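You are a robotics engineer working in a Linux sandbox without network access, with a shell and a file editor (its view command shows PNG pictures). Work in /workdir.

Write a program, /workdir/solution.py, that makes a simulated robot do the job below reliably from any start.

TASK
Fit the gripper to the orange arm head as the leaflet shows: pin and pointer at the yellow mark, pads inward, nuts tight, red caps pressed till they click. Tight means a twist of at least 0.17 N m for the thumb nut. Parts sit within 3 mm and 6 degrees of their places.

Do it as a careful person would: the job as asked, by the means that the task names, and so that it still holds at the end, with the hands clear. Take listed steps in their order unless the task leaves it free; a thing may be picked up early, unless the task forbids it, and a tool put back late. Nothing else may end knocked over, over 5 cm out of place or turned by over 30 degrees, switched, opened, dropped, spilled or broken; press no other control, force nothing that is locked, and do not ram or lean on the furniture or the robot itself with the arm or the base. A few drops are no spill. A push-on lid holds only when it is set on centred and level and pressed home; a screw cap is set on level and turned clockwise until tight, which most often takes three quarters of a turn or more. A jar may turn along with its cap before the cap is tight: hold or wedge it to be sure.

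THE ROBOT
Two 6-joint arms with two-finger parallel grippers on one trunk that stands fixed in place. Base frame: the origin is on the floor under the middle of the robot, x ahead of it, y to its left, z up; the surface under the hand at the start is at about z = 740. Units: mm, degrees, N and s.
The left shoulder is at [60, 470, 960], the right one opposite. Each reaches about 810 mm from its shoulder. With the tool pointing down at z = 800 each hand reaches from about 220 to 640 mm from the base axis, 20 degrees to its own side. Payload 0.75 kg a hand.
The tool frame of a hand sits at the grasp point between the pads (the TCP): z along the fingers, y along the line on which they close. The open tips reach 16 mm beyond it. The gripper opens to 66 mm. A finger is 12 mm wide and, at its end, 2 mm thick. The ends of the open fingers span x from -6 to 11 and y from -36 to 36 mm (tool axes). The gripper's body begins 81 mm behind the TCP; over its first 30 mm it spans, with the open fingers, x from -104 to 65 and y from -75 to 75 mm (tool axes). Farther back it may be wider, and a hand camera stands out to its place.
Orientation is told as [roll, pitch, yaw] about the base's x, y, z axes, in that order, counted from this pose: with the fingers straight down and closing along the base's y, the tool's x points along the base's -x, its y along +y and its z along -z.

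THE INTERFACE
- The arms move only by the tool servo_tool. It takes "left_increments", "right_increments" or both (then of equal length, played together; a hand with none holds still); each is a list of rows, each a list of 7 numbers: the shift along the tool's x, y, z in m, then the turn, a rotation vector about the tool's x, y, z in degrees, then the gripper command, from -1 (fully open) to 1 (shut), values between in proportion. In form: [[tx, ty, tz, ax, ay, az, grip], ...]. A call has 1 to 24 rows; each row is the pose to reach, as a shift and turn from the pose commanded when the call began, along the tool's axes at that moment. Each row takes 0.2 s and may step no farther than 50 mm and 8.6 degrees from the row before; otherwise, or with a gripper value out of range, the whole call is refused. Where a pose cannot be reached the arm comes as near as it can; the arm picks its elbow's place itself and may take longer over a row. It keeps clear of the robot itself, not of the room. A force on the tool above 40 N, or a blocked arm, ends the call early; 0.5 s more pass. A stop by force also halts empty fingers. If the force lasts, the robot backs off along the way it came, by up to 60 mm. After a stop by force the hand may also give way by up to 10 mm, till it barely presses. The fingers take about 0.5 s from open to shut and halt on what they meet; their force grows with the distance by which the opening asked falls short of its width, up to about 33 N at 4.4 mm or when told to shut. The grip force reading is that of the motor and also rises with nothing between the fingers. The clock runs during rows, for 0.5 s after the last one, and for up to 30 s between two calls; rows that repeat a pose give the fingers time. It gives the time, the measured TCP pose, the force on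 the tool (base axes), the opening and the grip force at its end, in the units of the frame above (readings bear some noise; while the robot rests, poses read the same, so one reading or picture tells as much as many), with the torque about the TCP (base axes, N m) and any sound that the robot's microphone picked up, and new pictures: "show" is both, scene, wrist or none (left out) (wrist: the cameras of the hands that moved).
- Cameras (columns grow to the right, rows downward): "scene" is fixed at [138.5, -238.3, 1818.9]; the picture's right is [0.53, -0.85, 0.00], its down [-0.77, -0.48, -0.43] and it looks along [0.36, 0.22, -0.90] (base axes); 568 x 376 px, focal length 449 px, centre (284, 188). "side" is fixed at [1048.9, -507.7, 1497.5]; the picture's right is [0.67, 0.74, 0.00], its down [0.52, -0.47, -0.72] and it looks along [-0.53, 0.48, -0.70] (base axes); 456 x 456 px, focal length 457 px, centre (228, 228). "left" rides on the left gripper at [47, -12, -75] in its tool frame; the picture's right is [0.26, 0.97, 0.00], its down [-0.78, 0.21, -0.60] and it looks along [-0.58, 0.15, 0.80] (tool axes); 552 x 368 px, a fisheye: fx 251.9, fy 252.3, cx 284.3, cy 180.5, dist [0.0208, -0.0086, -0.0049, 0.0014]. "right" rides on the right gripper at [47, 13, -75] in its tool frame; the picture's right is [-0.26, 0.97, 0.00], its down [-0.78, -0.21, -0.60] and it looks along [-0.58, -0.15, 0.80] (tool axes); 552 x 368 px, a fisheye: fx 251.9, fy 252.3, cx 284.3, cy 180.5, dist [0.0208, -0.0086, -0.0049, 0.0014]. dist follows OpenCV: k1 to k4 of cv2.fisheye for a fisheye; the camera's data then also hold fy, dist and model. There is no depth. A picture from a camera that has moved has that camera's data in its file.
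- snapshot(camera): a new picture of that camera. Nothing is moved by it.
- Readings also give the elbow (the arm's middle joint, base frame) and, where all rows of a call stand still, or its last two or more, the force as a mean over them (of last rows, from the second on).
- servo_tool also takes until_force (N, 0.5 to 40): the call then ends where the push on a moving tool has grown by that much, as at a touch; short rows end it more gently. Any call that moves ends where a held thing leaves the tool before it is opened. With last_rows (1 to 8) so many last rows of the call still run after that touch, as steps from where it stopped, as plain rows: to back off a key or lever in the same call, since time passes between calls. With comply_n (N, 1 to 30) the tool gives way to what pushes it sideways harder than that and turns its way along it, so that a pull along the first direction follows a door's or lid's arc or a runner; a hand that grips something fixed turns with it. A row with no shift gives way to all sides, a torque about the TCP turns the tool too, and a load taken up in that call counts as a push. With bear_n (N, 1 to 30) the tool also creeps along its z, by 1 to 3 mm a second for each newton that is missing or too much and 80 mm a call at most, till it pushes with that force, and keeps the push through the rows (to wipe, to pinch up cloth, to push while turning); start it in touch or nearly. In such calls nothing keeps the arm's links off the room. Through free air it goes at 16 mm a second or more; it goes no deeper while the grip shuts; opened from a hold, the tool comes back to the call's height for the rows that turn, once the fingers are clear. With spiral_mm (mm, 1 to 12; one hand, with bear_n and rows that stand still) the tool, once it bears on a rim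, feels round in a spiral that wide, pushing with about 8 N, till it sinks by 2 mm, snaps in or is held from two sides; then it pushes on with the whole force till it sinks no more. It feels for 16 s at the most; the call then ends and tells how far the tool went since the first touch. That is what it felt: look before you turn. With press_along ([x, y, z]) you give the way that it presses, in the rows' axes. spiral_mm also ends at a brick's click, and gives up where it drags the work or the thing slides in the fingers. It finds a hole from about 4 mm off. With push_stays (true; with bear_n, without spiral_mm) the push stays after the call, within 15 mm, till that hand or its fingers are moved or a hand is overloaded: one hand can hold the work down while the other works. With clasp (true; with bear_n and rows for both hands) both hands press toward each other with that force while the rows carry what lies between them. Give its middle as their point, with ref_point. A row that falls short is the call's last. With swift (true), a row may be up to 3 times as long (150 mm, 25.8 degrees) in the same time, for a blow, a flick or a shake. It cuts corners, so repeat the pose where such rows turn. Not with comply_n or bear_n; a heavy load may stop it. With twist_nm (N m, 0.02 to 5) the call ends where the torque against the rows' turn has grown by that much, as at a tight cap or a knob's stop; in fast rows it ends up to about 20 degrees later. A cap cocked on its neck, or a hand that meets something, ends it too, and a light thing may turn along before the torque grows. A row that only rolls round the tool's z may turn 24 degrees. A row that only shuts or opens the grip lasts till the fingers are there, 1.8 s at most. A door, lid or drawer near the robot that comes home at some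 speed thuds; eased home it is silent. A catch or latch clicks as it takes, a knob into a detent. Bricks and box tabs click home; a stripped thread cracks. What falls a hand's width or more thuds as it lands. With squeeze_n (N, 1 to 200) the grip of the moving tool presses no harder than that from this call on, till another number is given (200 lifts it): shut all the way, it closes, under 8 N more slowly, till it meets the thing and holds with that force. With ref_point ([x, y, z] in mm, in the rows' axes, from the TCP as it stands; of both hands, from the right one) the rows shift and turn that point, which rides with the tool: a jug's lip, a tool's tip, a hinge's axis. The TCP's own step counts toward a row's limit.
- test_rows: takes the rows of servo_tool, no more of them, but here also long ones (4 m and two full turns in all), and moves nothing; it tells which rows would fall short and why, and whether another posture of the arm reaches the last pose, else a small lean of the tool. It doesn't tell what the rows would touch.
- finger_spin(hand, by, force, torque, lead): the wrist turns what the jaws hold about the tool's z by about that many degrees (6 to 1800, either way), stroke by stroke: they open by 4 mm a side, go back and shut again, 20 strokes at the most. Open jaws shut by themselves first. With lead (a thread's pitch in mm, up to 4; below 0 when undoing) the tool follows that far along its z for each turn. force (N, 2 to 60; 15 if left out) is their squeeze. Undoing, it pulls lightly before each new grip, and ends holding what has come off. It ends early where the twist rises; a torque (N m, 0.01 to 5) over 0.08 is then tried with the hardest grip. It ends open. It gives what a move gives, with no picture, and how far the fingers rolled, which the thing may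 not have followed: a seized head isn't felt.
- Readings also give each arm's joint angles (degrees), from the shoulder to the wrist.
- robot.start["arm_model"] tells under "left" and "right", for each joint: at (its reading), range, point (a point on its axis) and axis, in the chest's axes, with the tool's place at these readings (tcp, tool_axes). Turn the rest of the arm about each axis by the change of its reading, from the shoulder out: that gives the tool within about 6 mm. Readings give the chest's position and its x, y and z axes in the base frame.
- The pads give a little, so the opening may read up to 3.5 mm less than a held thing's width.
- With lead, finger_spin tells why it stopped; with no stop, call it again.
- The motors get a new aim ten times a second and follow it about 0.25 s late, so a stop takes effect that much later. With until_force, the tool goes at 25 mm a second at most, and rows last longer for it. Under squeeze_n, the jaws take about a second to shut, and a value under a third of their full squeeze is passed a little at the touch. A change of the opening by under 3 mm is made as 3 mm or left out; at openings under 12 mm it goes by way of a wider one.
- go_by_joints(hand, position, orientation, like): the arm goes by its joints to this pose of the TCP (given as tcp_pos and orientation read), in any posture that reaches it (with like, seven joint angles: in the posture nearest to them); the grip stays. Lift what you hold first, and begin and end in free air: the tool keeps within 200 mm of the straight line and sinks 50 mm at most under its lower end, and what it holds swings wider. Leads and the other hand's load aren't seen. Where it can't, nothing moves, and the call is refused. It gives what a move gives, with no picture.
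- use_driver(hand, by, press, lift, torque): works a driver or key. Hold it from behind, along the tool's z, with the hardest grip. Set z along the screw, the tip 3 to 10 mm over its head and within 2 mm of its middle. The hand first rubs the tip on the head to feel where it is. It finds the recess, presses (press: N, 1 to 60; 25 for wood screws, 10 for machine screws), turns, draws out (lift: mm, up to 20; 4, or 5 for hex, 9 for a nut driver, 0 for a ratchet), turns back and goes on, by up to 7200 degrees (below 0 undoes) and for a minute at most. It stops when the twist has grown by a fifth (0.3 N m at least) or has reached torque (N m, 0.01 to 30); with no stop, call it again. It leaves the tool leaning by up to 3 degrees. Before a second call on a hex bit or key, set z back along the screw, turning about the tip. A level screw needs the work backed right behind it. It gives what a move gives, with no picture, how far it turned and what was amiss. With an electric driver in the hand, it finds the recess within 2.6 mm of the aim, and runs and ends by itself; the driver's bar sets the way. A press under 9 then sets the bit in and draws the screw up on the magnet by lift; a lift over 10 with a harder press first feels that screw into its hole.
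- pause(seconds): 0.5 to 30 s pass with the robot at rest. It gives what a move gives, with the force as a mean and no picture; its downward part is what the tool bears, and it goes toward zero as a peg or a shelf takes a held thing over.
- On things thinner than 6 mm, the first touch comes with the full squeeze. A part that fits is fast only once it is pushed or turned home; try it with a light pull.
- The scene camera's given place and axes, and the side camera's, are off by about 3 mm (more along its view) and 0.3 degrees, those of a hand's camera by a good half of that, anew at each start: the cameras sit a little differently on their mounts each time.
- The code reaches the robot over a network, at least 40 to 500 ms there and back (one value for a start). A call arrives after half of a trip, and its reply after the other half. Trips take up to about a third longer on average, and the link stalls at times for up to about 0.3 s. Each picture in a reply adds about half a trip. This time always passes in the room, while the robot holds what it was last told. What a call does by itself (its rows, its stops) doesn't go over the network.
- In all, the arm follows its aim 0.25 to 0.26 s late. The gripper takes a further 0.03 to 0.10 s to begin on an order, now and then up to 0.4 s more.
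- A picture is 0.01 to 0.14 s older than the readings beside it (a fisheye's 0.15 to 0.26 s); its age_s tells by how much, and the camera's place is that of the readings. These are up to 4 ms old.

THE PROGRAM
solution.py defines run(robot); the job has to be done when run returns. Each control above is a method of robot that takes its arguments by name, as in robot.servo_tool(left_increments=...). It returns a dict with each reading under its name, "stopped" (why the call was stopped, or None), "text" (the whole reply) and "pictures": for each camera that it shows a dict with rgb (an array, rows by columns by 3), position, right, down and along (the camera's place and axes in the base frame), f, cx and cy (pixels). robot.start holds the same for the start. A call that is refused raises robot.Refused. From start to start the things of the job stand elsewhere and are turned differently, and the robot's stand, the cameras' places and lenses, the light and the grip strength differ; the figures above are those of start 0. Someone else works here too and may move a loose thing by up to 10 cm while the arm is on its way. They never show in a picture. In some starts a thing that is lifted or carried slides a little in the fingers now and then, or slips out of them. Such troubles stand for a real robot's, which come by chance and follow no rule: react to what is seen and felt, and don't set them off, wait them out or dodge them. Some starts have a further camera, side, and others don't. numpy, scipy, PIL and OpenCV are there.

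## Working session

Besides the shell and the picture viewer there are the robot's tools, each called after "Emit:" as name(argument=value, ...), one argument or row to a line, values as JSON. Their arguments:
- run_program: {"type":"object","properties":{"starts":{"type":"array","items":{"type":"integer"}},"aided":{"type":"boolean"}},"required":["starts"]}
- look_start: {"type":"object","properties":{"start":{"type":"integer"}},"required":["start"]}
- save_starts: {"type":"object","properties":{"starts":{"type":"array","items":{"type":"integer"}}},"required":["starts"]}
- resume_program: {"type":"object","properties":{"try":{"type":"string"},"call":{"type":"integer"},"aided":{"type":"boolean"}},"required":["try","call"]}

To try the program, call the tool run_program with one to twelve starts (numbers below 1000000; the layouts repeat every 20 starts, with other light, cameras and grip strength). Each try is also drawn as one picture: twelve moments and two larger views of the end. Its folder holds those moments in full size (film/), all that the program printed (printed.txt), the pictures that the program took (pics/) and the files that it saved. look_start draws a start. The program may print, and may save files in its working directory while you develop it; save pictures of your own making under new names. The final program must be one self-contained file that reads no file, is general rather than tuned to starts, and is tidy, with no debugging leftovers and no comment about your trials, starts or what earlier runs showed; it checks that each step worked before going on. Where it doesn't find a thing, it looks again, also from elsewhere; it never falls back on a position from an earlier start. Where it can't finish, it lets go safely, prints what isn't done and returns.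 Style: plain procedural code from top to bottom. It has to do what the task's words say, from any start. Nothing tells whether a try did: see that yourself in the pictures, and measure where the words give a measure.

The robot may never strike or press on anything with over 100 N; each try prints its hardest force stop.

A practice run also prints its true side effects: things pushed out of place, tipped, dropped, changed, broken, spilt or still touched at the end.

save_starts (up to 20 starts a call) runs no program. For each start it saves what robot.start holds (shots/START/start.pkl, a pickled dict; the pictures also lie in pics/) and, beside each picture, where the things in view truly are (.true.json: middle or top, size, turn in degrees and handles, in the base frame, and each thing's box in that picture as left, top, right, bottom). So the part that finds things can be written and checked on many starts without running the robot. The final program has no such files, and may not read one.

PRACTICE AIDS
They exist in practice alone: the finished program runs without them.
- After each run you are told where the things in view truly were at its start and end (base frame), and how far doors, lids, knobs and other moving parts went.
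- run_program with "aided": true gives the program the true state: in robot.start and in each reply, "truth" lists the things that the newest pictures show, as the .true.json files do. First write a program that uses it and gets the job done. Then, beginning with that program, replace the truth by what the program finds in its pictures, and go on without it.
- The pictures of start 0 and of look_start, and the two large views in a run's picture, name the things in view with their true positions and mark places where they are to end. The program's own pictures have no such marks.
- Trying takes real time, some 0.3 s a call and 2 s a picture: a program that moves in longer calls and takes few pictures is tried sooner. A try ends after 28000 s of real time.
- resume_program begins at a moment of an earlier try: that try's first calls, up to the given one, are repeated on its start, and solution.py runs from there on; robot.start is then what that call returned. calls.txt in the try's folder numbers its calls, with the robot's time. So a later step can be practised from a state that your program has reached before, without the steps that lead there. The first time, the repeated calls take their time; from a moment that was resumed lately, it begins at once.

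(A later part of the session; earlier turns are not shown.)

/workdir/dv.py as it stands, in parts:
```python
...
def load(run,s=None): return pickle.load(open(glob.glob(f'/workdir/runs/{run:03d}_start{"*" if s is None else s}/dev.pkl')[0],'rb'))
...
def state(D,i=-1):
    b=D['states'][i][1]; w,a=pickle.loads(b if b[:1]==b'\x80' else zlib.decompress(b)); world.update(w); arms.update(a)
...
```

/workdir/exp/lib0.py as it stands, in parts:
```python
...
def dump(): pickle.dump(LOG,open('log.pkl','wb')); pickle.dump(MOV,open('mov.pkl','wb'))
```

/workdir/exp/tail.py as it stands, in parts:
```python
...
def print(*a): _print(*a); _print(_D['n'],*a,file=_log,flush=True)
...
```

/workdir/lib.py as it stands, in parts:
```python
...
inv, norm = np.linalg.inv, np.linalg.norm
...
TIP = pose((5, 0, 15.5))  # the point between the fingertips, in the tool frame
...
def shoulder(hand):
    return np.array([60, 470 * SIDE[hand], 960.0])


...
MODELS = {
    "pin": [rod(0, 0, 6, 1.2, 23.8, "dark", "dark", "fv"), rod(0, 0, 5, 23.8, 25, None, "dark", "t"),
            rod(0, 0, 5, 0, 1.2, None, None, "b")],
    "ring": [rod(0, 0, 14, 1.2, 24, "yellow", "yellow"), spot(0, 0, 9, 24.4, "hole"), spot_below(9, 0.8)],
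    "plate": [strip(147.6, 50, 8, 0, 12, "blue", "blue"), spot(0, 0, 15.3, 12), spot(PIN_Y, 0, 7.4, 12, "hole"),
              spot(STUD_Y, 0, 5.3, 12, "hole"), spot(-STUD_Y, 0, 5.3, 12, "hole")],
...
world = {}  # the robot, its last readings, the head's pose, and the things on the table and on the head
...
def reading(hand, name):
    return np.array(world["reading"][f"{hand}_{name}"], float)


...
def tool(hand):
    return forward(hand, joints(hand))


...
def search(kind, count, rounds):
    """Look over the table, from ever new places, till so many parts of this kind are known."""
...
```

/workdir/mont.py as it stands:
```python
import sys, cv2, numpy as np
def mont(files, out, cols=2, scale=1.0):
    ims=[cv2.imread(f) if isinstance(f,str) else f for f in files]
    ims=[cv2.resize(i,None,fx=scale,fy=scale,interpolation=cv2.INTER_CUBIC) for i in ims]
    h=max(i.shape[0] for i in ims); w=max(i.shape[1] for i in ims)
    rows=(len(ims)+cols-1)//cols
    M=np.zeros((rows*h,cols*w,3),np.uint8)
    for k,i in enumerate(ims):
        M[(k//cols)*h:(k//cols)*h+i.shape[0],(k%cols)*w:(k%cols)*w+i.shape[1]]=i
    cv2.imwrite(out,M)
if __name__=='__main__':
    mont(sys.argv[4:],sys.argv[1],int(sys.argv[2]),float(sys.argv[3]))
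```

```bash
cd /workdir; grep -n "==== finger" runs/030_start182/log.txt | cut -c1-170 | head; awk '/==== finger/{f=1} f' runs/030_start182/log.txt | grep -v measure_head | cut -c1-190 | head -90
```

```text
251: 574 choose ==== finger <652.5 -231.9 739.9 y-109.5 t0.0> right lean48 cost8.7  t1052
289: 646 choose ==== finger <419.8 -155.2 738.6 y128.4 t0.0> right lean0 cost11.2 RELAY<336.9 -134.0 740.0 y-120.0 t0.0> t1232
298: 679 choose ==== finger <337.4 -134.4 739.8 y-119.2 t0.0> left lean42 cost9.0  t1309
 574 choose ==== finger <652.5 -231.9 739.9 y-109.5 t0.0> right lean48 cost8.7  t1052
 579 part v78 0.88 [ 1.4  0.7  0.1 -0.  -0.   0.2] 
 588 load v79 f0.00 (tight 0.21 wide 0.60) [ 9.9  2.   9.9  2.  12.4  0.1] w7.8 t12.2 
 593 load v80 f0.00 (tight 0.55 wide 0.91) [  7.7   0.1   1.3   0.4 -11.5  -2.5] w7.8 t11.8 
 597 load v81 f0.00 (tight 0.77 wide 0.92) [ 0.3 -0.  -0.6 -0.8 -2.1  0.8] w7.8 t3.1 
 600 load v82 f0.00 (tight 0.90 wide 0.90) [-0.  -0.   0.1 -0.1 -0.   0.1] w7.8 t1.6 
 602 lower 24.0 () -> 22.9 xy[0.5 0.4]
 603 lower 19.0 (2.5,) -> 13.9 xy[ 3.2 -2.5]
 603 enter False 
 604 lower 14.1 (0,) -> 14.7 xy[-0.6 -0.6]
 606 load v83 f0.00 (tight 0.90 wide 0.94) [-0.9 -0.1  0.6  0.1 -0.1 -0.2] w7.8 t0.6 
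 607 lower 24.0 () -> 21.4 xy[ 1.5 -1.5]
 608 lower 19.0 (2.5,) -> 7.7 xy[ 3.6 -3.7]
 608 enter False 
 609 lower 20.3 (0,) -> 19.5 xy[-0.  -2.2]
 611 load v84 f0.00 (tight 0.77 wide 0.90) [-1.2  0.1  1.   0.  -0.  -0.1] w7.8 t0.2 
 612 lower 24.0 () -> 21.5 xy[ 0.5 -1.8]
 613 lower 19.0 (2.5,) -> 11.7 xy[ 3.9 -2.6]
 613 enter False 
 614 lower 16.3 (0,) -> 18.7 xy[ 0.9 -0.6]
 616 load v85 f0.00 (tight 0.73 wide 0.92) [ 2.3  0.  -1.6  0.2 -6.5 -0.3] w7.8 t6.4 
616 Trying again: the finger cannot be fitted as it is held
 617   [st] stopped in row 17 (right hand): the held thing left the tool; the commanded pose is now the measured one
 617   [heard] thud, thud
617 Trying elsewhere: the right arm was stopped: stopped in row 17 (right hand): the held thing left the tool; the commanded pose is now the measured one
 618   [heard] thud, thud, thud, thud
 624 note_parts v86 
 627 note_parts v87 
 630 note_parts v88 
 633 note_parts v89 ca0.71(606,-154) fi0.38(384,47 t89 dark)
 636 note_parts v90 fi0.86(419,-155) ca0.79(478,-116) ca0.76(605,-155)
 646 tell_rest 0.92 <419.8 -155.2 738.6 y128.4 t0.0>
 646 choose ==== finger <419.8 -155.2 738.6 y128.4 t0.0> right lean0 cost11.2 RELAY<336.9 -134.0 740.0 y-120.0 t0.0> t1232
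 650 part v94 0.88 [-0.4  0.6 -0.4  0.  -0.   0. ] 
 656 load v95 f0.00 (tight 0.75 wide 0.77) [-0.2  0.5 -1.1  0.   0.   0.1] w12.0 t0.2 
 659 load v96 f0.00 (tight 0.78 wide 0.81) [ 0.1  0.1 -0.3 -0.1 -0.   0.1] w12.0 t0.3 
 661 lower 6.0 () -> 6.7 xy[-0.9  0.6]
 662 lower -2.0 (1.5,) -> -1.3 xy[-0.1 -0. ]
 665 part v97 0.89 [-0.  -0.2 -0.1  0.  -0.  -0. ] 
 670 note_parts v98 fi0.70(338,-134)
 679 tell_rest 0.79 <337.4 -134.4 739.8 y-119.2 t0.0>
 679 choose ==== finger <337.4 -134.4 739.8 y-119.2 t0.0> left lean42 cost9.0  t1309
 683 part v102 0.83 [ 2.4  0.4 -0.   0.  -0.   1.2] 
 692 load v103 f0.00 (tight 0.54 wide 0.63) [ 0.9  0.  -1.1  0.  -0.  -0.1] w23.0 t0.1 
 696 load v104 f0.00 (tight 0.56 wide 0.59) [ 0.   0.1  0.   0.  -0.  -0.1] w23.0 t0.3 
 697 lower 24.0 () -> 25.9 xy[1.8 0.9]
 698 lower 24.0 () -> 24.3 xy[0.3 0.3]
 699 lower 19.0 (2.5,) -> 11.7 xy[-0.8 -1.2]
 699 enter True 
 700 lower 2.7 (2,) -> 1.2 xy[ 1.1 -0.3]
 701 lower 1.2 (0,) -> 2.5 xy[-0.1 -0.5]
 704 locate v105 0.65 [ 0.  -0.   0.8] e [0.65 0.64 0.5  0.47] c [1.   0.99 0.92 0.87] 
 707 locate v106 0.84 [-0.   0.1  0.5] e [0.84 0.84 0.43 0.42] c [0.87 0.87 0.67 0.49] 
 717 tell_rest 0.41 <418.2 51.1 761.9 y-90.0 t90.0>
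 726 note_parts v110 
 726 note_parts v111 
 726 note_parts v112 fi0.52(459,116 t0 dark)
 736 tell_rest 0.43 <472.2 132.7 762.0 y-100.6 t90.0>
 747 note_parts v116 
 747 note_parts v117 ca0.69(478,-116)
 747 note_parts v118 ca0.73(479,-116) ca0.69(605,-155) fi0.50(826,-24 t81 table)
747 Trying again: no hand can take and fit the finger
747 Trying again: no hand can take and fit the finger
 758 note_parts v119 
 758 note_parts v120 fi0.41(380,116 t81 dark)
 758 note_parts v121 
 768 tell_rest 0.38 <382.8 118.3 773.7 y91.1 t81.6>
 779 note_parts v125 
 779 note_parts v126 
 779 note_parts v127 fi0.46(696,-86 t81 table)
 782 note_parts v128 fi0.36(696,-86 t81 table)
 788 tell_rest 0.42 <659.4 -115.6 756.3 y-58.0 t122.5>
 800 note_parts v131 
 800 note_parts v132 ca0.61(478,-115)
 800 note_parts v133 
 811 note_parts v134 ca0.61(478,-116)
 811 note_parts v135 ca0.70(479,-116)
 811 note_parts v136 ca0.69(479,-116) ca0.68(606,-155)
 822 note_parts v137 
 822 note_parts v138 fi0.36(413,-95 t89 table)
 822 note_parts v139 
 827 note_parts v140 ca0.78(605,-153) ca0.76(478,-115) fi0.29(413,-95 t89 table)
 837 tell_rest 0.43 <417.0 -123.9 751.9 y179.9 t90.0>
 846 note_parts v144 
 846 note_parts v145 ca0.61(478,-115) fi0.52(384,-78 t81 dark)
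 846 note_parts v146 ca0.69(478,-116)
 856 tell_rest 0.38 <403.9 -26.3 766.4 y-144.0 t122.5>
 867 note_parts v150 
 867 note_parts v151 
 867 note_parts v152 fi0.49(471,116 t81 dark)
```

```bash
cd /workdir; awk '/==== finger/{f=1} f' runs/030_start185/log.txt | cut -c1-190 | head -150
```

```text
 542 choose ==== finger <272.3 -110.0 739.8 y147.5 t0.0> left lean18 cost4.9  t1157
 547 part v80 0.84 [ 0.7 -0.4 -0.2 -0.  -0.   1.1] 
 555 load v81 f0.00 (tight 0.68 wide 0.72) [ 0.2  1.  -0.4 -0.1  0.1  0.1] w23.0 t0.5 
 559 load v82 f0.00 (tight 0.71 wide 0.76) [ 0.4 -0.1 -0.  -0.   0.   0. ] w23.0 t0.3 
 559 measure_head f0.85 [-0.3 -0.   0.4 -0.2 -0.1 -0.2]
 560 lower 24.0 () -> 20.5 xy[ 0.  -0.5]
 561 lower 19.0 (2.5,) -> 18.7 xy[ 0.6 -0.6]
 562 lower 17.2 (4,) -> 15.8 xy[-1.6 -0.6]
 562 enter True 
 563 lower 6.8 (2,) -> 9.6 xy[1.  2.2]
 564 lower 0.6 (np.int64(2),) -> 9.5 xy[1.3 3. ]
 565 lower 0.5 (np.int64(4),) -> 9.6 xy[1.5 3.3]
 566 lower 0.6 (np.int64(6),) -> 9.2 xy[1.6 3. ]
 567 lower 0.2 (np.int64(8),) -> 6.6 xy[ 2.  -0.6]
 568 lower -1.0 (np.int64(8),) -> -3.4 xy[ 2.2 -9.9]
 569 lower -3.4 (0,) -> -5.2 xy[  1.8 -11.2]
 570 lower 33.2 (0,) -> 38.7 xy[2.1 1.9]
 574 load v83 f0.00 (tight 0.35 wide 0.65) [ 9.4 -2.1  3.2  1.7 -0.1 -0.7] w23.0 t1.4 
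 574 measure_head f0.85 [-0.3 -0.1  0.3 -0.2 -0.  -0.2]
 577 load v84 f0.00 (tight 0.32 wide 0.52) [ 0.1 -1.8 -0.2  0.  -0.  -0.1] w23.0 t0.2 
 577 measure_head f0.84 [-0.5 -0.1  0.6 -0.2 -0.1 -0.3]
 579 lower 24.0 () -> 24.5 xy[0.7 0.5]
 580 lower 19.0 (2.5,) -> 10.2 xy[-2.1 -1.5]
 580 enter True 
 581 lower 1.2 (2,) -> 7.8 xy[0.2 1.7]
 582 lower -1.0 (np.int64(2),) -> 1.3 xy[-5.   6.5]
 583 lower 1.3 (0,) -> 1.4 xy[-4.9  6.3]
 584 lower 26.6 (0,) -> 29.3 xy[-0.3  0.1]
 587 load v85 f0.00 (tight 0.32 wide 0.44) [ 0.2 -1.1 -0.1  0.1 -0.  -0. ] w23.0 t0.7 
 587 measure_head f0.83 [-0.4  0.2  0.3 -0.2 -0.2 -0.3]
 588 lower 24.0 () -> 23.2 xy[0.9 0.2]
 589 lower 19.0 (2.5,) -> 18.2 xy[-0.9 -1.5]
 590 lower 16.7 (4,) -> 13.2 xy[-2.2 -3.4]
 590 enter False 
 591 lower 14.8 (0,) -> 17.1 xy[-0.5 -0.1]
 593 load v86 f0.00 (tight 0.27 wide 0.48) [ 0.3 -0.7 -0.2  0.   0.  -0. ] w23.0 t0.2 
 593 measure_head f0.86 [-0.5  0.2  0.1 -0.2 -0.1 -0.3]
 594 lower 24.0 () -> 23.3 xy[ 0.4 -1.1]
 595 lower 22.8 () -> 23.6 xy[ 0.3 -0.5]
 596 lower 19.0 (2.5,) -> 15.4 xy[ 0.3 -1. ]
 596 enter True 
 597 lower 6.4 (2,) -> 4.1 xy[-1.7  3.3]
 598 lower -1.0 (np.int64(2),) -> -1.1 xy[-3.9  7. ]
 599 lower -1.1 (0,) -> -0.8 xy[-3.5  6.7]
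 600 lower 28.8 (0,) -> 31.7 xy[-0.4  1.3]
 603 load v87 f0.00 (tight 0.25 wide 0.52) [ 0.1 -0.9 -0.3  0.  -0.  -0. ] w23.0 t0.6 
 603 measure_head f0.83 [-0.4 -0.1  0.3 -0.2 -0.3 -0.3]
 604 lower 24.0 () -> 25.3 xy[0.1 1.7]
 605 lower 24.0 () -> 25.2 xy[0.6 0.9]
 606 lower 19.0 (2.5,) -> 11.8 xy[-0.9 -2. ]
 606 enter True 
 607 lower 2.8 (2,) -> 8.1 xy[1.4 1.6]
 608 lower -0.9 (np.int64(2),) -> 0.2 xy[-3.2  7.3]
 609 lower 0.2 (0,) -> -0.3 xy[-4.   7.7]
 610 lower 28.3 (0,) -> 29.9 xy[1.1 0.6]
 612 load v88 f0.00 (tight 0.26 wide 0.56) [ 0.3 -1.1 -0.4  0.  -0.  -0. ] w23.0 t0.5 
 612 measure_head f0.87 [-0.4 -0.1  0.2 -0.2 -0.2 -0.4]
 613 lower 24.0 () -> 23.0 xy[-0.1  0.5]
 614 lower 19.0 (2.5,) -> 14.7 xy[-2.3 -2. ]
 614 enter True 
 615 lower 5.7 (2,) -> 2.7 xy[-3.   4.6]
 616 lower 2.7 (0,) -> 3.5 xy[-2.   3.9]
 617   [heard] thud, thud
 619 measure_head f0.84 [-0.4 -0.   0.3 -0.2 -0.3 -0.4]
 619 locate v89 0.17 [ 0.1 -0.  -5.3] e [0.3  0.26 0.25 0.24] c [0.31 0.28 0.19 0.19] 
 622 measure_head f0.81 [-0.2  0.1 -0.5 -0.1 -0.  -0.2]
 622 locate v90 0.17 [ 0.  -0.1 -5. ] e [0.3  0.29 0.3  0.26] c [0.31 0.3  0.29 0.24] 
 625 measure_head f0.83 [-0.4  0.2  0.1 -0.1 -0.1  0.1]
 625 locate v91 0.18 [-0.   0.  -2.6] e [0.24 0.22 0.22 0.21] c [0.41 0.38 0.29 0.27] 
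 628 measure_head f0.89 [ 0.  -0.3 -0.1 -0.1 -0.2 -0. ]
 628 locate v92 0.04 [-0.1 -0.  -0.8] e [0.22 0.22 0.2  0.13] c [0.11 0.11 0.1  0.06] 
 631 note_parts v93 ca0.68(488,-84) ca0.65(477,-146) fi0.61(502,449 t90 table) fi0.57(410,-133)
631 Trying again: the finger does not show in its seat
 636 note_parts v94 fi0.83(414,-135) ca0.77(491,-84) ca0.75(480,-146)
 646 tell_rest 0.86 <414.3 -134.8 738.8 y-10.8 t0.0>
 646 choose ==== finger <414.3 -134.8 738.8 y-10.8 t0.0> right lean48 cost8.5  t1398
 649 part v98 0.88 [-2.5 -0.7  0.2 -0.   0.  -0.8] 
 655 load v99 f0.00 (tight 0.75 wide 0.84) [ 0.2  0.6 -0.1  0.3 -0.1 -0.3] w11.9 t0.7 
 659 load v100 f0.00 (tight 0.43 wide 0.81) [ 3.   0.1  2.1  0.3 -0.2  0.5] w11.9 t0.5 
 659 measure_head f0.76 [-1.6  1.1 -0.7 -0.1  0.4 -0.2]
 662 lower 24.0 () -> 20.0 xy[ 1.6 -1.3]
 663 lower 19.0 (2.5,) -> 12.8 xy[ 2.4 -1.4]
 663 enter True 
 664 lower 3.8 (2,) -> 1.3 xy[ 0.9 -0.6]
 665 lower 1.3 (0,) -> 1.1 xy[ 0.1 -0.3]
 668 measure_head f0.79 [-1.4  1.4 -1.2 -0.   0.3 -0.5]
 668 locate v101 0.86 [0.  0.  1.2] e [0.86 0.86 0.81 0.38] c [0.88 0.88 0.88 0.6 ] 
 673 note_parts v102 fi0.69(503,450 t90 table)
 683 tell_rest 0.82 <503.4 450.8 751.4 y-76.2 t90.0>
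 683 choose ==== finger <503.4 450.8 751.4 y-76.2 t90.0> left lean48 cost8.5  t1486
 686 part v106 0.70 [-0.1  0.3 -0.2 -0.  -0.   0.2] 
 695 load v107 f0.00 (tight 0.73 wide 0.81) [-0.2  0.3 -0.3  0.1  0.  -0.2] w11.9 t89.9 
 700 load v108 f0.00 (tight 0.85 wide 0.86) [-0.1  0.2 -0.1  0.   0.1  0.1] w11.9 t0.3 
 700 measure_head f0.72 [ 0.1 -0.6 -0.3 -0.1 -0.   0. ]
 701 lower 24.0 () -> 23.8 xy[0.7 0.1]
 702 lower 19.0 (2.5,) -> 12.9 xy[2.6 1.6]
 702 enter True 
 703 lower 3.9 (2,) -> 1.9 xy[1.2 0.2]
 704 lower -1.0 (np.int64(2),) -> 1.4 xy[ 0.4 -0.6]
 705 lower 1.4 (0,) -> 1.9 xy[0.4 0.2]
 708 measure_head f0.70 [ 0.6 -0.1 -0.1 -0.  -0.3  0.2]
 708 locate v109 0.83 [-0.  -0.   0.9] e [0.83 0.83 0.56 0.43] c [0.7  0.7  0.74 0.46] 
 713 note_parts v110 ca0.81(491,-83) ca0.77(479,-145)
 713 choose ==== cap <491.0 -83.3 739.9 y0.0 t0.0> right lean18 cost16.0 RELAY<387.3 29.3 839.9 y59.8 t0.0> t1562
 717 part v111 0.88 [-0.5  0.9 -0.6 -0.  -0.   0. ] 
 726 load v112 f0.00 (tight 0.86 wide 0.86) [-0.7  0.5 -0.   0.  -0.  -0. ] w17.0 t0.2 
 728 load v113 f0.00 (tight 0.87 wide 0.87) [ 0.   0.  -0.1  0.   0.  -0. ] w17.0 t0.3 
 730 lower 6.0 () -> 4.8 xy[1.7 0.1]
 731 lower -2.0 (1.5,) -> -1.6 xy[ 1.1 -0. ]
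 734 measure_head f0.74 [-0.3 -0.1  1.1 -0.4  0.4 -0.1]
 734 locate v114 0.82 [-0.4 -0.1 -0. ] e [0.82] c [0.98] 
 734 choose ==== cap <387.1 28.9 839.9 y59.8 t0.0> left lean60 cost13.6  t1601
 739 measure_head f0.67 [ 0.1  0.5 -1.   0.1 -0.2 -0.2]
 739 locate v115 0.80 [0.1 0.3 0.1] e [0.8] c [0.97] 
 747 load v116 f0.00 (tight 0.88 wide 0.92) [-0.3  1.1  0.3 -0.  -0.   0.1] w17.0 t0.7 
 753 load v117 f0.00 (tight 0.90 wide 0.90) [ 0.3 -0.1  0.2  0.   0.  -0. ] w16.7 t0.4 
 753 measure_head f0.63 [-1.3  0.9  0.3 -0.1 -0.6 -0.1]
 754 lower 12.5 () -> 13.2 xy[0.1 1.5]
 755 lower 12.5 () -> 12.9 xy[0.  1.4]
 756 lower 12.4 () -> 11.3 xy[-0.1  0.2]
 757 lower 7.5 (2.5,) -> 3.9 xy[-0.3  0.1]
 757 enter True 
 758 lower -1.0 (2,) -> 1.2 xy[0.1 0.7]
 759 lower 1.2 (0,) -> 3.2 xy[0.2 0.2]
 762 measure_head f0.62 [-1.   0.7 -0.6  0.1  0.2 -0.1]
 762 locate v118 0.55 [-0.2  0.   4. ] e [0.39 0.61 0.46] c [0.85 0.87 0.65] 
 765 measure_head f0.67 [-0.1 -0.5  0.1  0.3 -0.1 -0.2]
 765 locate v119 0.65 [-0.1 -0.1  1.9] e [0.65 0.66 0.64] c [0.91 0.91 0.91] 
 768 measure_head f0.60 [-0.5 -0.2 -0.8 -0.3  0.1  0.4]
 768 locate v120 0.63 [-0.1 -0.   3.9] e [0.49 0.7  0.34] c [0.8  0.89 0.63] 
 771 measure_head f0.73 [-0.1  0.7  0.3 -0.   0.1  0.2]
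 771 locate v121 0.64 [-0.1 -0.   3.6] e [0.64 0.61 0.59] c [0.89 0.88 0.88] 
 774 measure_head f0.56 [-0.4  0.6  0.5  0.3  0.3 -0.1]
 774 locate v122 0.51 [-0.2 -0.   3.4] e [0.51 0.51 0.26] c [0.87 0.87 0.49] 
 775 measure_head f0.55 [-0.   0.5  1.4  0.2  0.2 -0.2]
 775 locate v123 0.41 [-0.2  0.   3.3] e [0.31 0.45 0.25] c [0.84 0.88 0.49] 
 778 measure_head f0.67 [-0.2 -0.4  0.   0.3  0.  -0.3]
 778 locate v124 0.68 [-0.1 -0.1  1.7] e [0.68 0.67 0.67] c [0.91 0.91 0.91] 
 781 measure_head f0.63 [-0.5 -0.  -0.7 -0.3  0.1  0.3]
 781 locate v125 0.63 [-0.1 -0.   4.1] e [0.45 0.69 0.29] c [0.8  0.89 0.59] 
 784 measure_head f0.73 [-0.3  0.6  0.2 -0.1  0.   0.1]
 784 locate v126 0.62 [-0.1 -0.   3.6] e [0.62 0.59 0.56] c [0.89 0.89 0.89] 
784 Trying again: the cap has not clicked home
 787 measure_head f0.56 [-0.   1.   0.3  0.1  0.6 -0.3]
 787 locate v127 0.31 [-0.2  0.1  3.8] e [0.31 0.33 0.32] c [0.91 0.91 0.91] 
 788 measure_head f0.55 [-0.6  0.8  0.3  0.1  0.6 -0.2]
 788 locate v128 0.39 [-0.2  0.1  3.7] e [0.29 0.44 0.2 ] c [0.86 0.91 0.54] 
 791 measure_head f0.66 [-0.2 -0.1  0.1  0.3  0.1 -0.2]
 791 locate v129 0.65 [-0.1 -0.1  2.2] e [0.65 0.6  0.57] c [0.91 0.91 0.91] 
 794 measure_head f0.61 [-0.6  0.1 -0.7 -0.3  0.   0.5]
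```

```bash
cd /workdir; grep -n -B12 -A22 "\[st\]" runs/030_start190/log.txt | grep -v measure_head | cut -c1-190 | head -80
```

```text
113- 242 lower 28.0 () -> 30.3 xy[0.9 1.7]
114- 243 lower 28.0 () -> 26.8 xy[0.1 0.6]
115- 244 lower 23.0 (2.5,) -> 18.2 xy[ 0.5 -0.7]
116- 244 enter True 
117- 245 lower 9.2 (2,) -> 6.4 xy[ 0.6 -0.7]
118- 246 lower -1.0 (np.int64(2),) -> 0.2 xy[ 0.4 -0. ]
119- 247 lower 0.2 (0,) -> 1.0 xy[ 0.6 -0.1]
121- 250 locate v50 0.83 [-0.   0.  -0.3] e [0.83 0.83 0.4  0.26] c [0.93 0.93 0.8  0.73] 
122- 255 note_parts v51 wa0.83(356,-361) ca0.79(440,-192) fi0.78(366,-292) ca0.73(528,-180) wa0.69(387,-233)
123- 255 choose ==== washer <356.7 -361.7 739.9 y0.0 t0.0> right lean18 cost4.9  t453
124- 258 part v52 0.68 [ 1.3  1.8 -0.1  0.   0.   0. ] 
125: 266   [st] stopped in row 1 (right hand): the force on the tool passed its limit at 40 N (the readings are from after the
126-268 Trying again: the fingers missed the washer
127- 271 note_parts v53 nu0.83(545,-272) wa0.79(358,-362) fi0.75(501,-328) ca0.68(529,-180)
128- 271 choose ==== washer <358.4 -362.8 739.9 y0.0 t0.0> right lean30 cost6.1  t484
129- 274 part v54 0.86 [ 1.   0.1 -0.5 -0.  -0.   0. ] 
130- 280 load v55 f0.00 (tight 0.73 wide 0.81) [-0.   0.5 -0.5  0.  -0.  -0. ] w20.4 t0.4 
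131- 285 load v56 f0.00 (tight 0.80 wide 0.83) [ 0.2  0.1  0.1 -0.  -0.   0. ] w20.4 t0.1 
133- 286 lower 20.0 () -> 16.9 xy[-1.1 -0.1]
134- 287 lower 15.0 (2.5,) -> 13.4 xy[-0.6 -0.9]
135- 288 lower 11.9 (4,) -> 10.3 xy[-0.4 -0.8]
136- 288 enter True 
137- 289 lower 1.3 (2,) -> 0.1 xy[-0.3 -0.4]
138- 290 lower 0.1 (0,) -> 0.3 xy[ 0.2 -0.5]
140- 293 locate v57 0.73 [ 0.1 -0.1 -0.6] e [0.73 0.38 0.43 0.33] c [0.92 0.93 0.91 0.67] 
141- 296 note_parts v58 ca0.79(440,-192) ca0.75(529,-180) fi0.75(366,-292) wa0.68(387,-233)
142- 296 choose ==== washer <387.5 -233.8 739.9 y0.0 t0.0> right lean0 cost8.2 RELAY<315.0 5.0 740.0 y60.0 t0.0> t532
143- 299 part v59 0.80 [-0.5  0.5 -0.2 -0.   0.   0. ] 
144- 305 load v60 f0.00 (tight 0.66 wide 0.69) [-0.3  0.3  0.4  0.   0.  -0. ] w20.7 t0.2 
145- 308 load v61 f0.00 (tight 0.67 wide 0.73) [-0.1  0.   0.3 -0.   0.  -0. ] w20.7 t0.1 
146- 311 lower 6.0 () -> 9.2 xy[ 2.3 -0.5]
147- 312 lower -2.0 (1.5,) -> -2.2 xy[ 0.9 -0.6]
```

```bash
cd /workdir; export OMP_NUM_THREADS=1; cat k1.py x7.py y9.py; python k1.py 30 190 right 255 269 | cut -c1-220
```

```text
from dv import *
D=load(int(sys.argv[1]),sys.argv[2]); state(D); hand=sys.argv[3]; a,b=int(sys.argv[4]),int(sys.argv[5])
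n0=D['n']-len(D['calls'])
for i,(c,k,r) in enumerate(D['calls']):
    n=n0+i+1
    if a<=n<=b:
        if 'left_tcp_pos' not in r: print(n,c); continue
        world['reading']=r; T=tool(hand)@TIP; rows=k.get(hand+'_increments',[])
        print(n,c[:5],len(rows),'t%.1f'%r['time'],T[:3,3].round(1),'q',joints(hand).round(1),'F',reading(hand,'ft_force').round(0),'M',reading(hand,'torque').round(2),'w',r[hand+'_grip_width'],{x:y for x,y in k.items() if 'incre' not in x and x!='press_along'} if c=='servo_tool' else '',(r['stopped'] or '')[:40], 'SHORT' if 'out of reach' in r['text'] else '')
print(np.round(D.get('settles',[]),1).tolist())
from dv import *
ims=[]
for a in sys.argv[1:]:
    r,s,i=map(int,a.split(':')); D=load(r,s); state(D); v=vstate(D,i); h=v['cam']; L=arms[h]['load']; T0=v['tool']@L['pose']
    world['reading']=[c[2] for c in D['calls'][:v['call']] if 'left_tcp_pos' in c[2]][-1]
    f=measure_load(h,v); T=v['tool']@L['pose']
    ims.append(overlay(v,[(MODELS[L['kind']],T),(MODELS[L['kind']],T0)],400,pad=25,txt='%d v%d f%.2f lean %d'%(s,i,f,L['lean'])))
mont(ims,'view/a.png',4)
from dv import *
ims=[]
for a in sys.argv[1:]:
    r,s,i=map(int,a.split(':')); D=load(r,s); state(D); v=vstate(D,i); h=v['cam']; L=arms[h]['load']; T0=v['tool']@L['pose']
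    ims.append(overlay(v,[(MODELS[L['kind']],T0),(head_model(),world['head'])],780,pad=400,txt='%d v%d lean %d'%(s,i,L['lean'])))
mont(ims,'view/a.png',2)
255 snapshot
256 servo 1 t459.9 [ 382.4 -234.5  831.3] q [36.1 26.3 95.8  0.1 67.5  0.1] F [-3. -2.  0.] M [ 0.02 -0.08 -0.09] w 37.8 {}  
257 servo 22 t465.0 [ 355.9 -360.9  769.4] q [ 31.1  19.6 125.8 -25.9  42.8 126.4] F [1. 1. 2.] M [0.02 0.07 0.01] w 37.8 {}  
258 snapshot
259 servo 2 t466.1 [ 357.9 -361.2  760.3] q [ 30.6  21.3 125.5 -26.2  41.3 126.5] F [-3. -2.  2.] M [-0.06  0.06 -0.01] w 37.8 {}  
260 servo 2 t467.1 [ 356.7 -361.7  759.9] q [ 30.6  21.3 125.7 -26.2  41.3 126.7] F [ 3.  2. -2.] M [ 0.04 -0.03  0.05] w 37.8 {}  
261 servo 1 t467.9 [ 356.6 -361.8  759.9] q [ 30.6  21.3 125.7 -26.2  41.3 126.7] F [ 3.  2. -2.] M [0.04 0.01 0.09] w 37.8 {}  
262 servo 6 t469.6 [ 355.9 -363.9  741.9] q [ 30.8  24.2 126.3 -29.1  38.2 130.2] F [-4. -0. 15.] M [ 0.12  0.07 -0.05] w 37.2 {}  
263 servo 2 t470.6 [ 356.  -363.9  742. ] q [ 30.8  24.3 126.1 -29.1  38.4 130.2] F [-9. -3. 13.] M [ 0.   -0.13  0.09] w 36.9 {}  
264 servo 2 t471.6 [ 356.3 -363.9  741.8] q [ 30.8  24.3 126.1 -29.2  38.4 130.3] F [-12.  -4.  25.] M [ 0.19 -0.1   0.17] w 36.6 {}  
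265 servo 2 t472.6 [ 356.7 -363.8  741.8] q [ 30.8  24.5 125.9 -29.1  38.6 130.3] F [-17.  -6.  30.] M [ 0.27 -0.4   0.12] w 35.7 {}  
266 servo 4 t473.4 [ 357.  -363.3  742.2] q [ 30.8  24.6 125.5 -28.6  39.2 129.5] F [-3. -1.  9.] M [ 0.08 -0.07  0.09] w 28.5 {} stopped in row 1 (right hand): the force 
267 servo 3 t474.6 [ 354.4 -364.   742.4] q [ 31.1  24.5 125.8 -28.6  39.5 129.8] F [-6.  1. 10.] M [0.07 0.   0.1 ] w 37.2 {}  
268 servo 8 t476.7 [ 356.4 -350.5  792.3] q [ 32.9  16.4 124.5 -24.4  47.  125.9] F [-0.  0. -3.] M [ 0.03 -0.08 -0.02] w 38.4 {}  
269 servo 21 t482.7 [ 353.7 -360.6  831.1] q [ 20.4  13.2 117.5  -0.   58.8   0.2] F [ 1.  0. -2.] M [-0.07  0.   -0.03] w 38.4 {}  
[[0.0, 1.1], [3.0, 0.9], [1.0, 0.5], [1.0, 1.6], [2.0, 0.6], [0.0, 1.9], [1.0, 1.4], [1.0, 0.9], [0.0, 1.0], [1.0, 0.8], [0.0, 0.8], [0.0, 2.0], [2.0, 0.7], [0.0, 0.8], [3.0, 1.2], [0.0, 1.0], [2.0, 0.8], [2.0, 0.6], [0.
```

```bash
cd /workdir; export OMP_NUM_THREADS=1; cat > w5.py <<'E'
from dv import *
import re
rows=[]
for f in sorted(glob.glob('runs/02[79]_start*/log.txt')+glob.glob('runs/030_start*/log.txt')):
    run,s=int(f[5:8]),int(f.split('start')[1].split('/')[0]); D=load(run,s); state(D); C=D['calls']
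    for l in open(f):
        m=re.search(r'(\d+) choose ==== (\w+) <(\S+) (\S+) (\S+).*t([\d.]+)> (\w+) lean(-?\d+)',l)
        if not m: continue
        n,k,h=int(m.group(1)),m.group(2),m.group(7)
        if 'RELAY' in l: k=re.search(r'==== (\w+)',l).group(1)
        h,lean=re.search(r'(left|right) lean(-?\d+)',l).groups(); p=np.array(list(map(float,re.search(r'<(\S+) (\S+) (\S+)',l).groups())))
        seq=[]
        for j in range(n,min(n+22,len(C))):
            c,a,r=C[j]
            if c!='servo_tool' or h+'_increments' not in a: continue
            world['reading']=r; seq.append((len(a[h+'_increments']),reading(h,'ft_force')[2],(tool(h)@TIP)[2,3]))
            if a[h+'_increments'][0][6]==1: break
        else: continue
        i=max(i for i,x in enumerate(seq[:-1]) if x[0]>3)
        rows.append((s,n,k,h,int(lean),norm(p[:2]-shoulder(h)[:2]),[round(x[1]) for x in seq[i:]],[round(x[2],1) for x in seq[i:]]))
pickle.dump(rows,open('takes.pkl','wb'))
for k in MODELS:
    R=[r for r in rows if r[2]==k]; F=np.array([r[6][0] for r in R]); G=np.array([r[6][-1] for r in R])
    print(k,len(R),'desc',np.percentile(F,[5,50,90,97,100]),'grip',np.percentile(G,[5,50,90,97,100]))
for r in rows:
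    if max(r[6])>13: print(*r[:5],'%.0f'%r[5],r[6],np.array(r[7]))
E
python w5.py
```

```text
pin 44 desc [1. 2. 3. 3. 7.] grip [0.   1.   4.7  5.71 8.  ]
ring 38 desc [1.   2.   2.   2.89 3.  ] grip [0.   2.   6.   6.89 8.  ]
plate 48 desc [1.   2.   2.3  3.59 4.  ] grip [-0.65  2.    4.    5.59  6.  ]
body 63 desc [1. 2. 3. 4. 4.] grip [0. 3. 5. 6. 8.]
washer 98 desc [ 1.  2.  8.  9. 15.] grip [-0.15  2.    8.   10.18 17.  ]
nut 89 desc [1. 2. 3. 3. 4.] grip [0. 2. 5. 6. 7.]
finger 92 desc [1. 2. 3. 3. 3.] grip [0. 2. 4. 6. 7.]
cap 103 desc [1. 2. 3. 3. 6.] grip [0. 1. 3. 4. 5.]
159 212 washer right 0 384 [6, 11, 11, 14, 6] [741.7 741.8 741.7 741.7 741.9]
170 258 washer right 18 317 [12, 11, 18, 16] [741.7 741.7 741.6 741.5]
182 231 washer right -6 350 [9, 8, 14, 20, 17] [741.9 742.  741.9 741.9 741.8]
190 255 washer right 18 316 [15, 13, 25, 30, 9] [741.9 742.  741.8 741.8 742.2]
```

```bash
cd /workdir; export OMP_NUM_THREADS=1; sed -i 's/f=measure_load(h,v); T/f=0; measure_load(h,v); T/' x7.py; python x7.py 30:185:81 30:185:82 30:185:83 30:185:84 30:185:86 30:185:88 30:185:100 30:182:79 30:182:80 30:182:82 30:182:84 30:182:85
```

```text
(no output)
```

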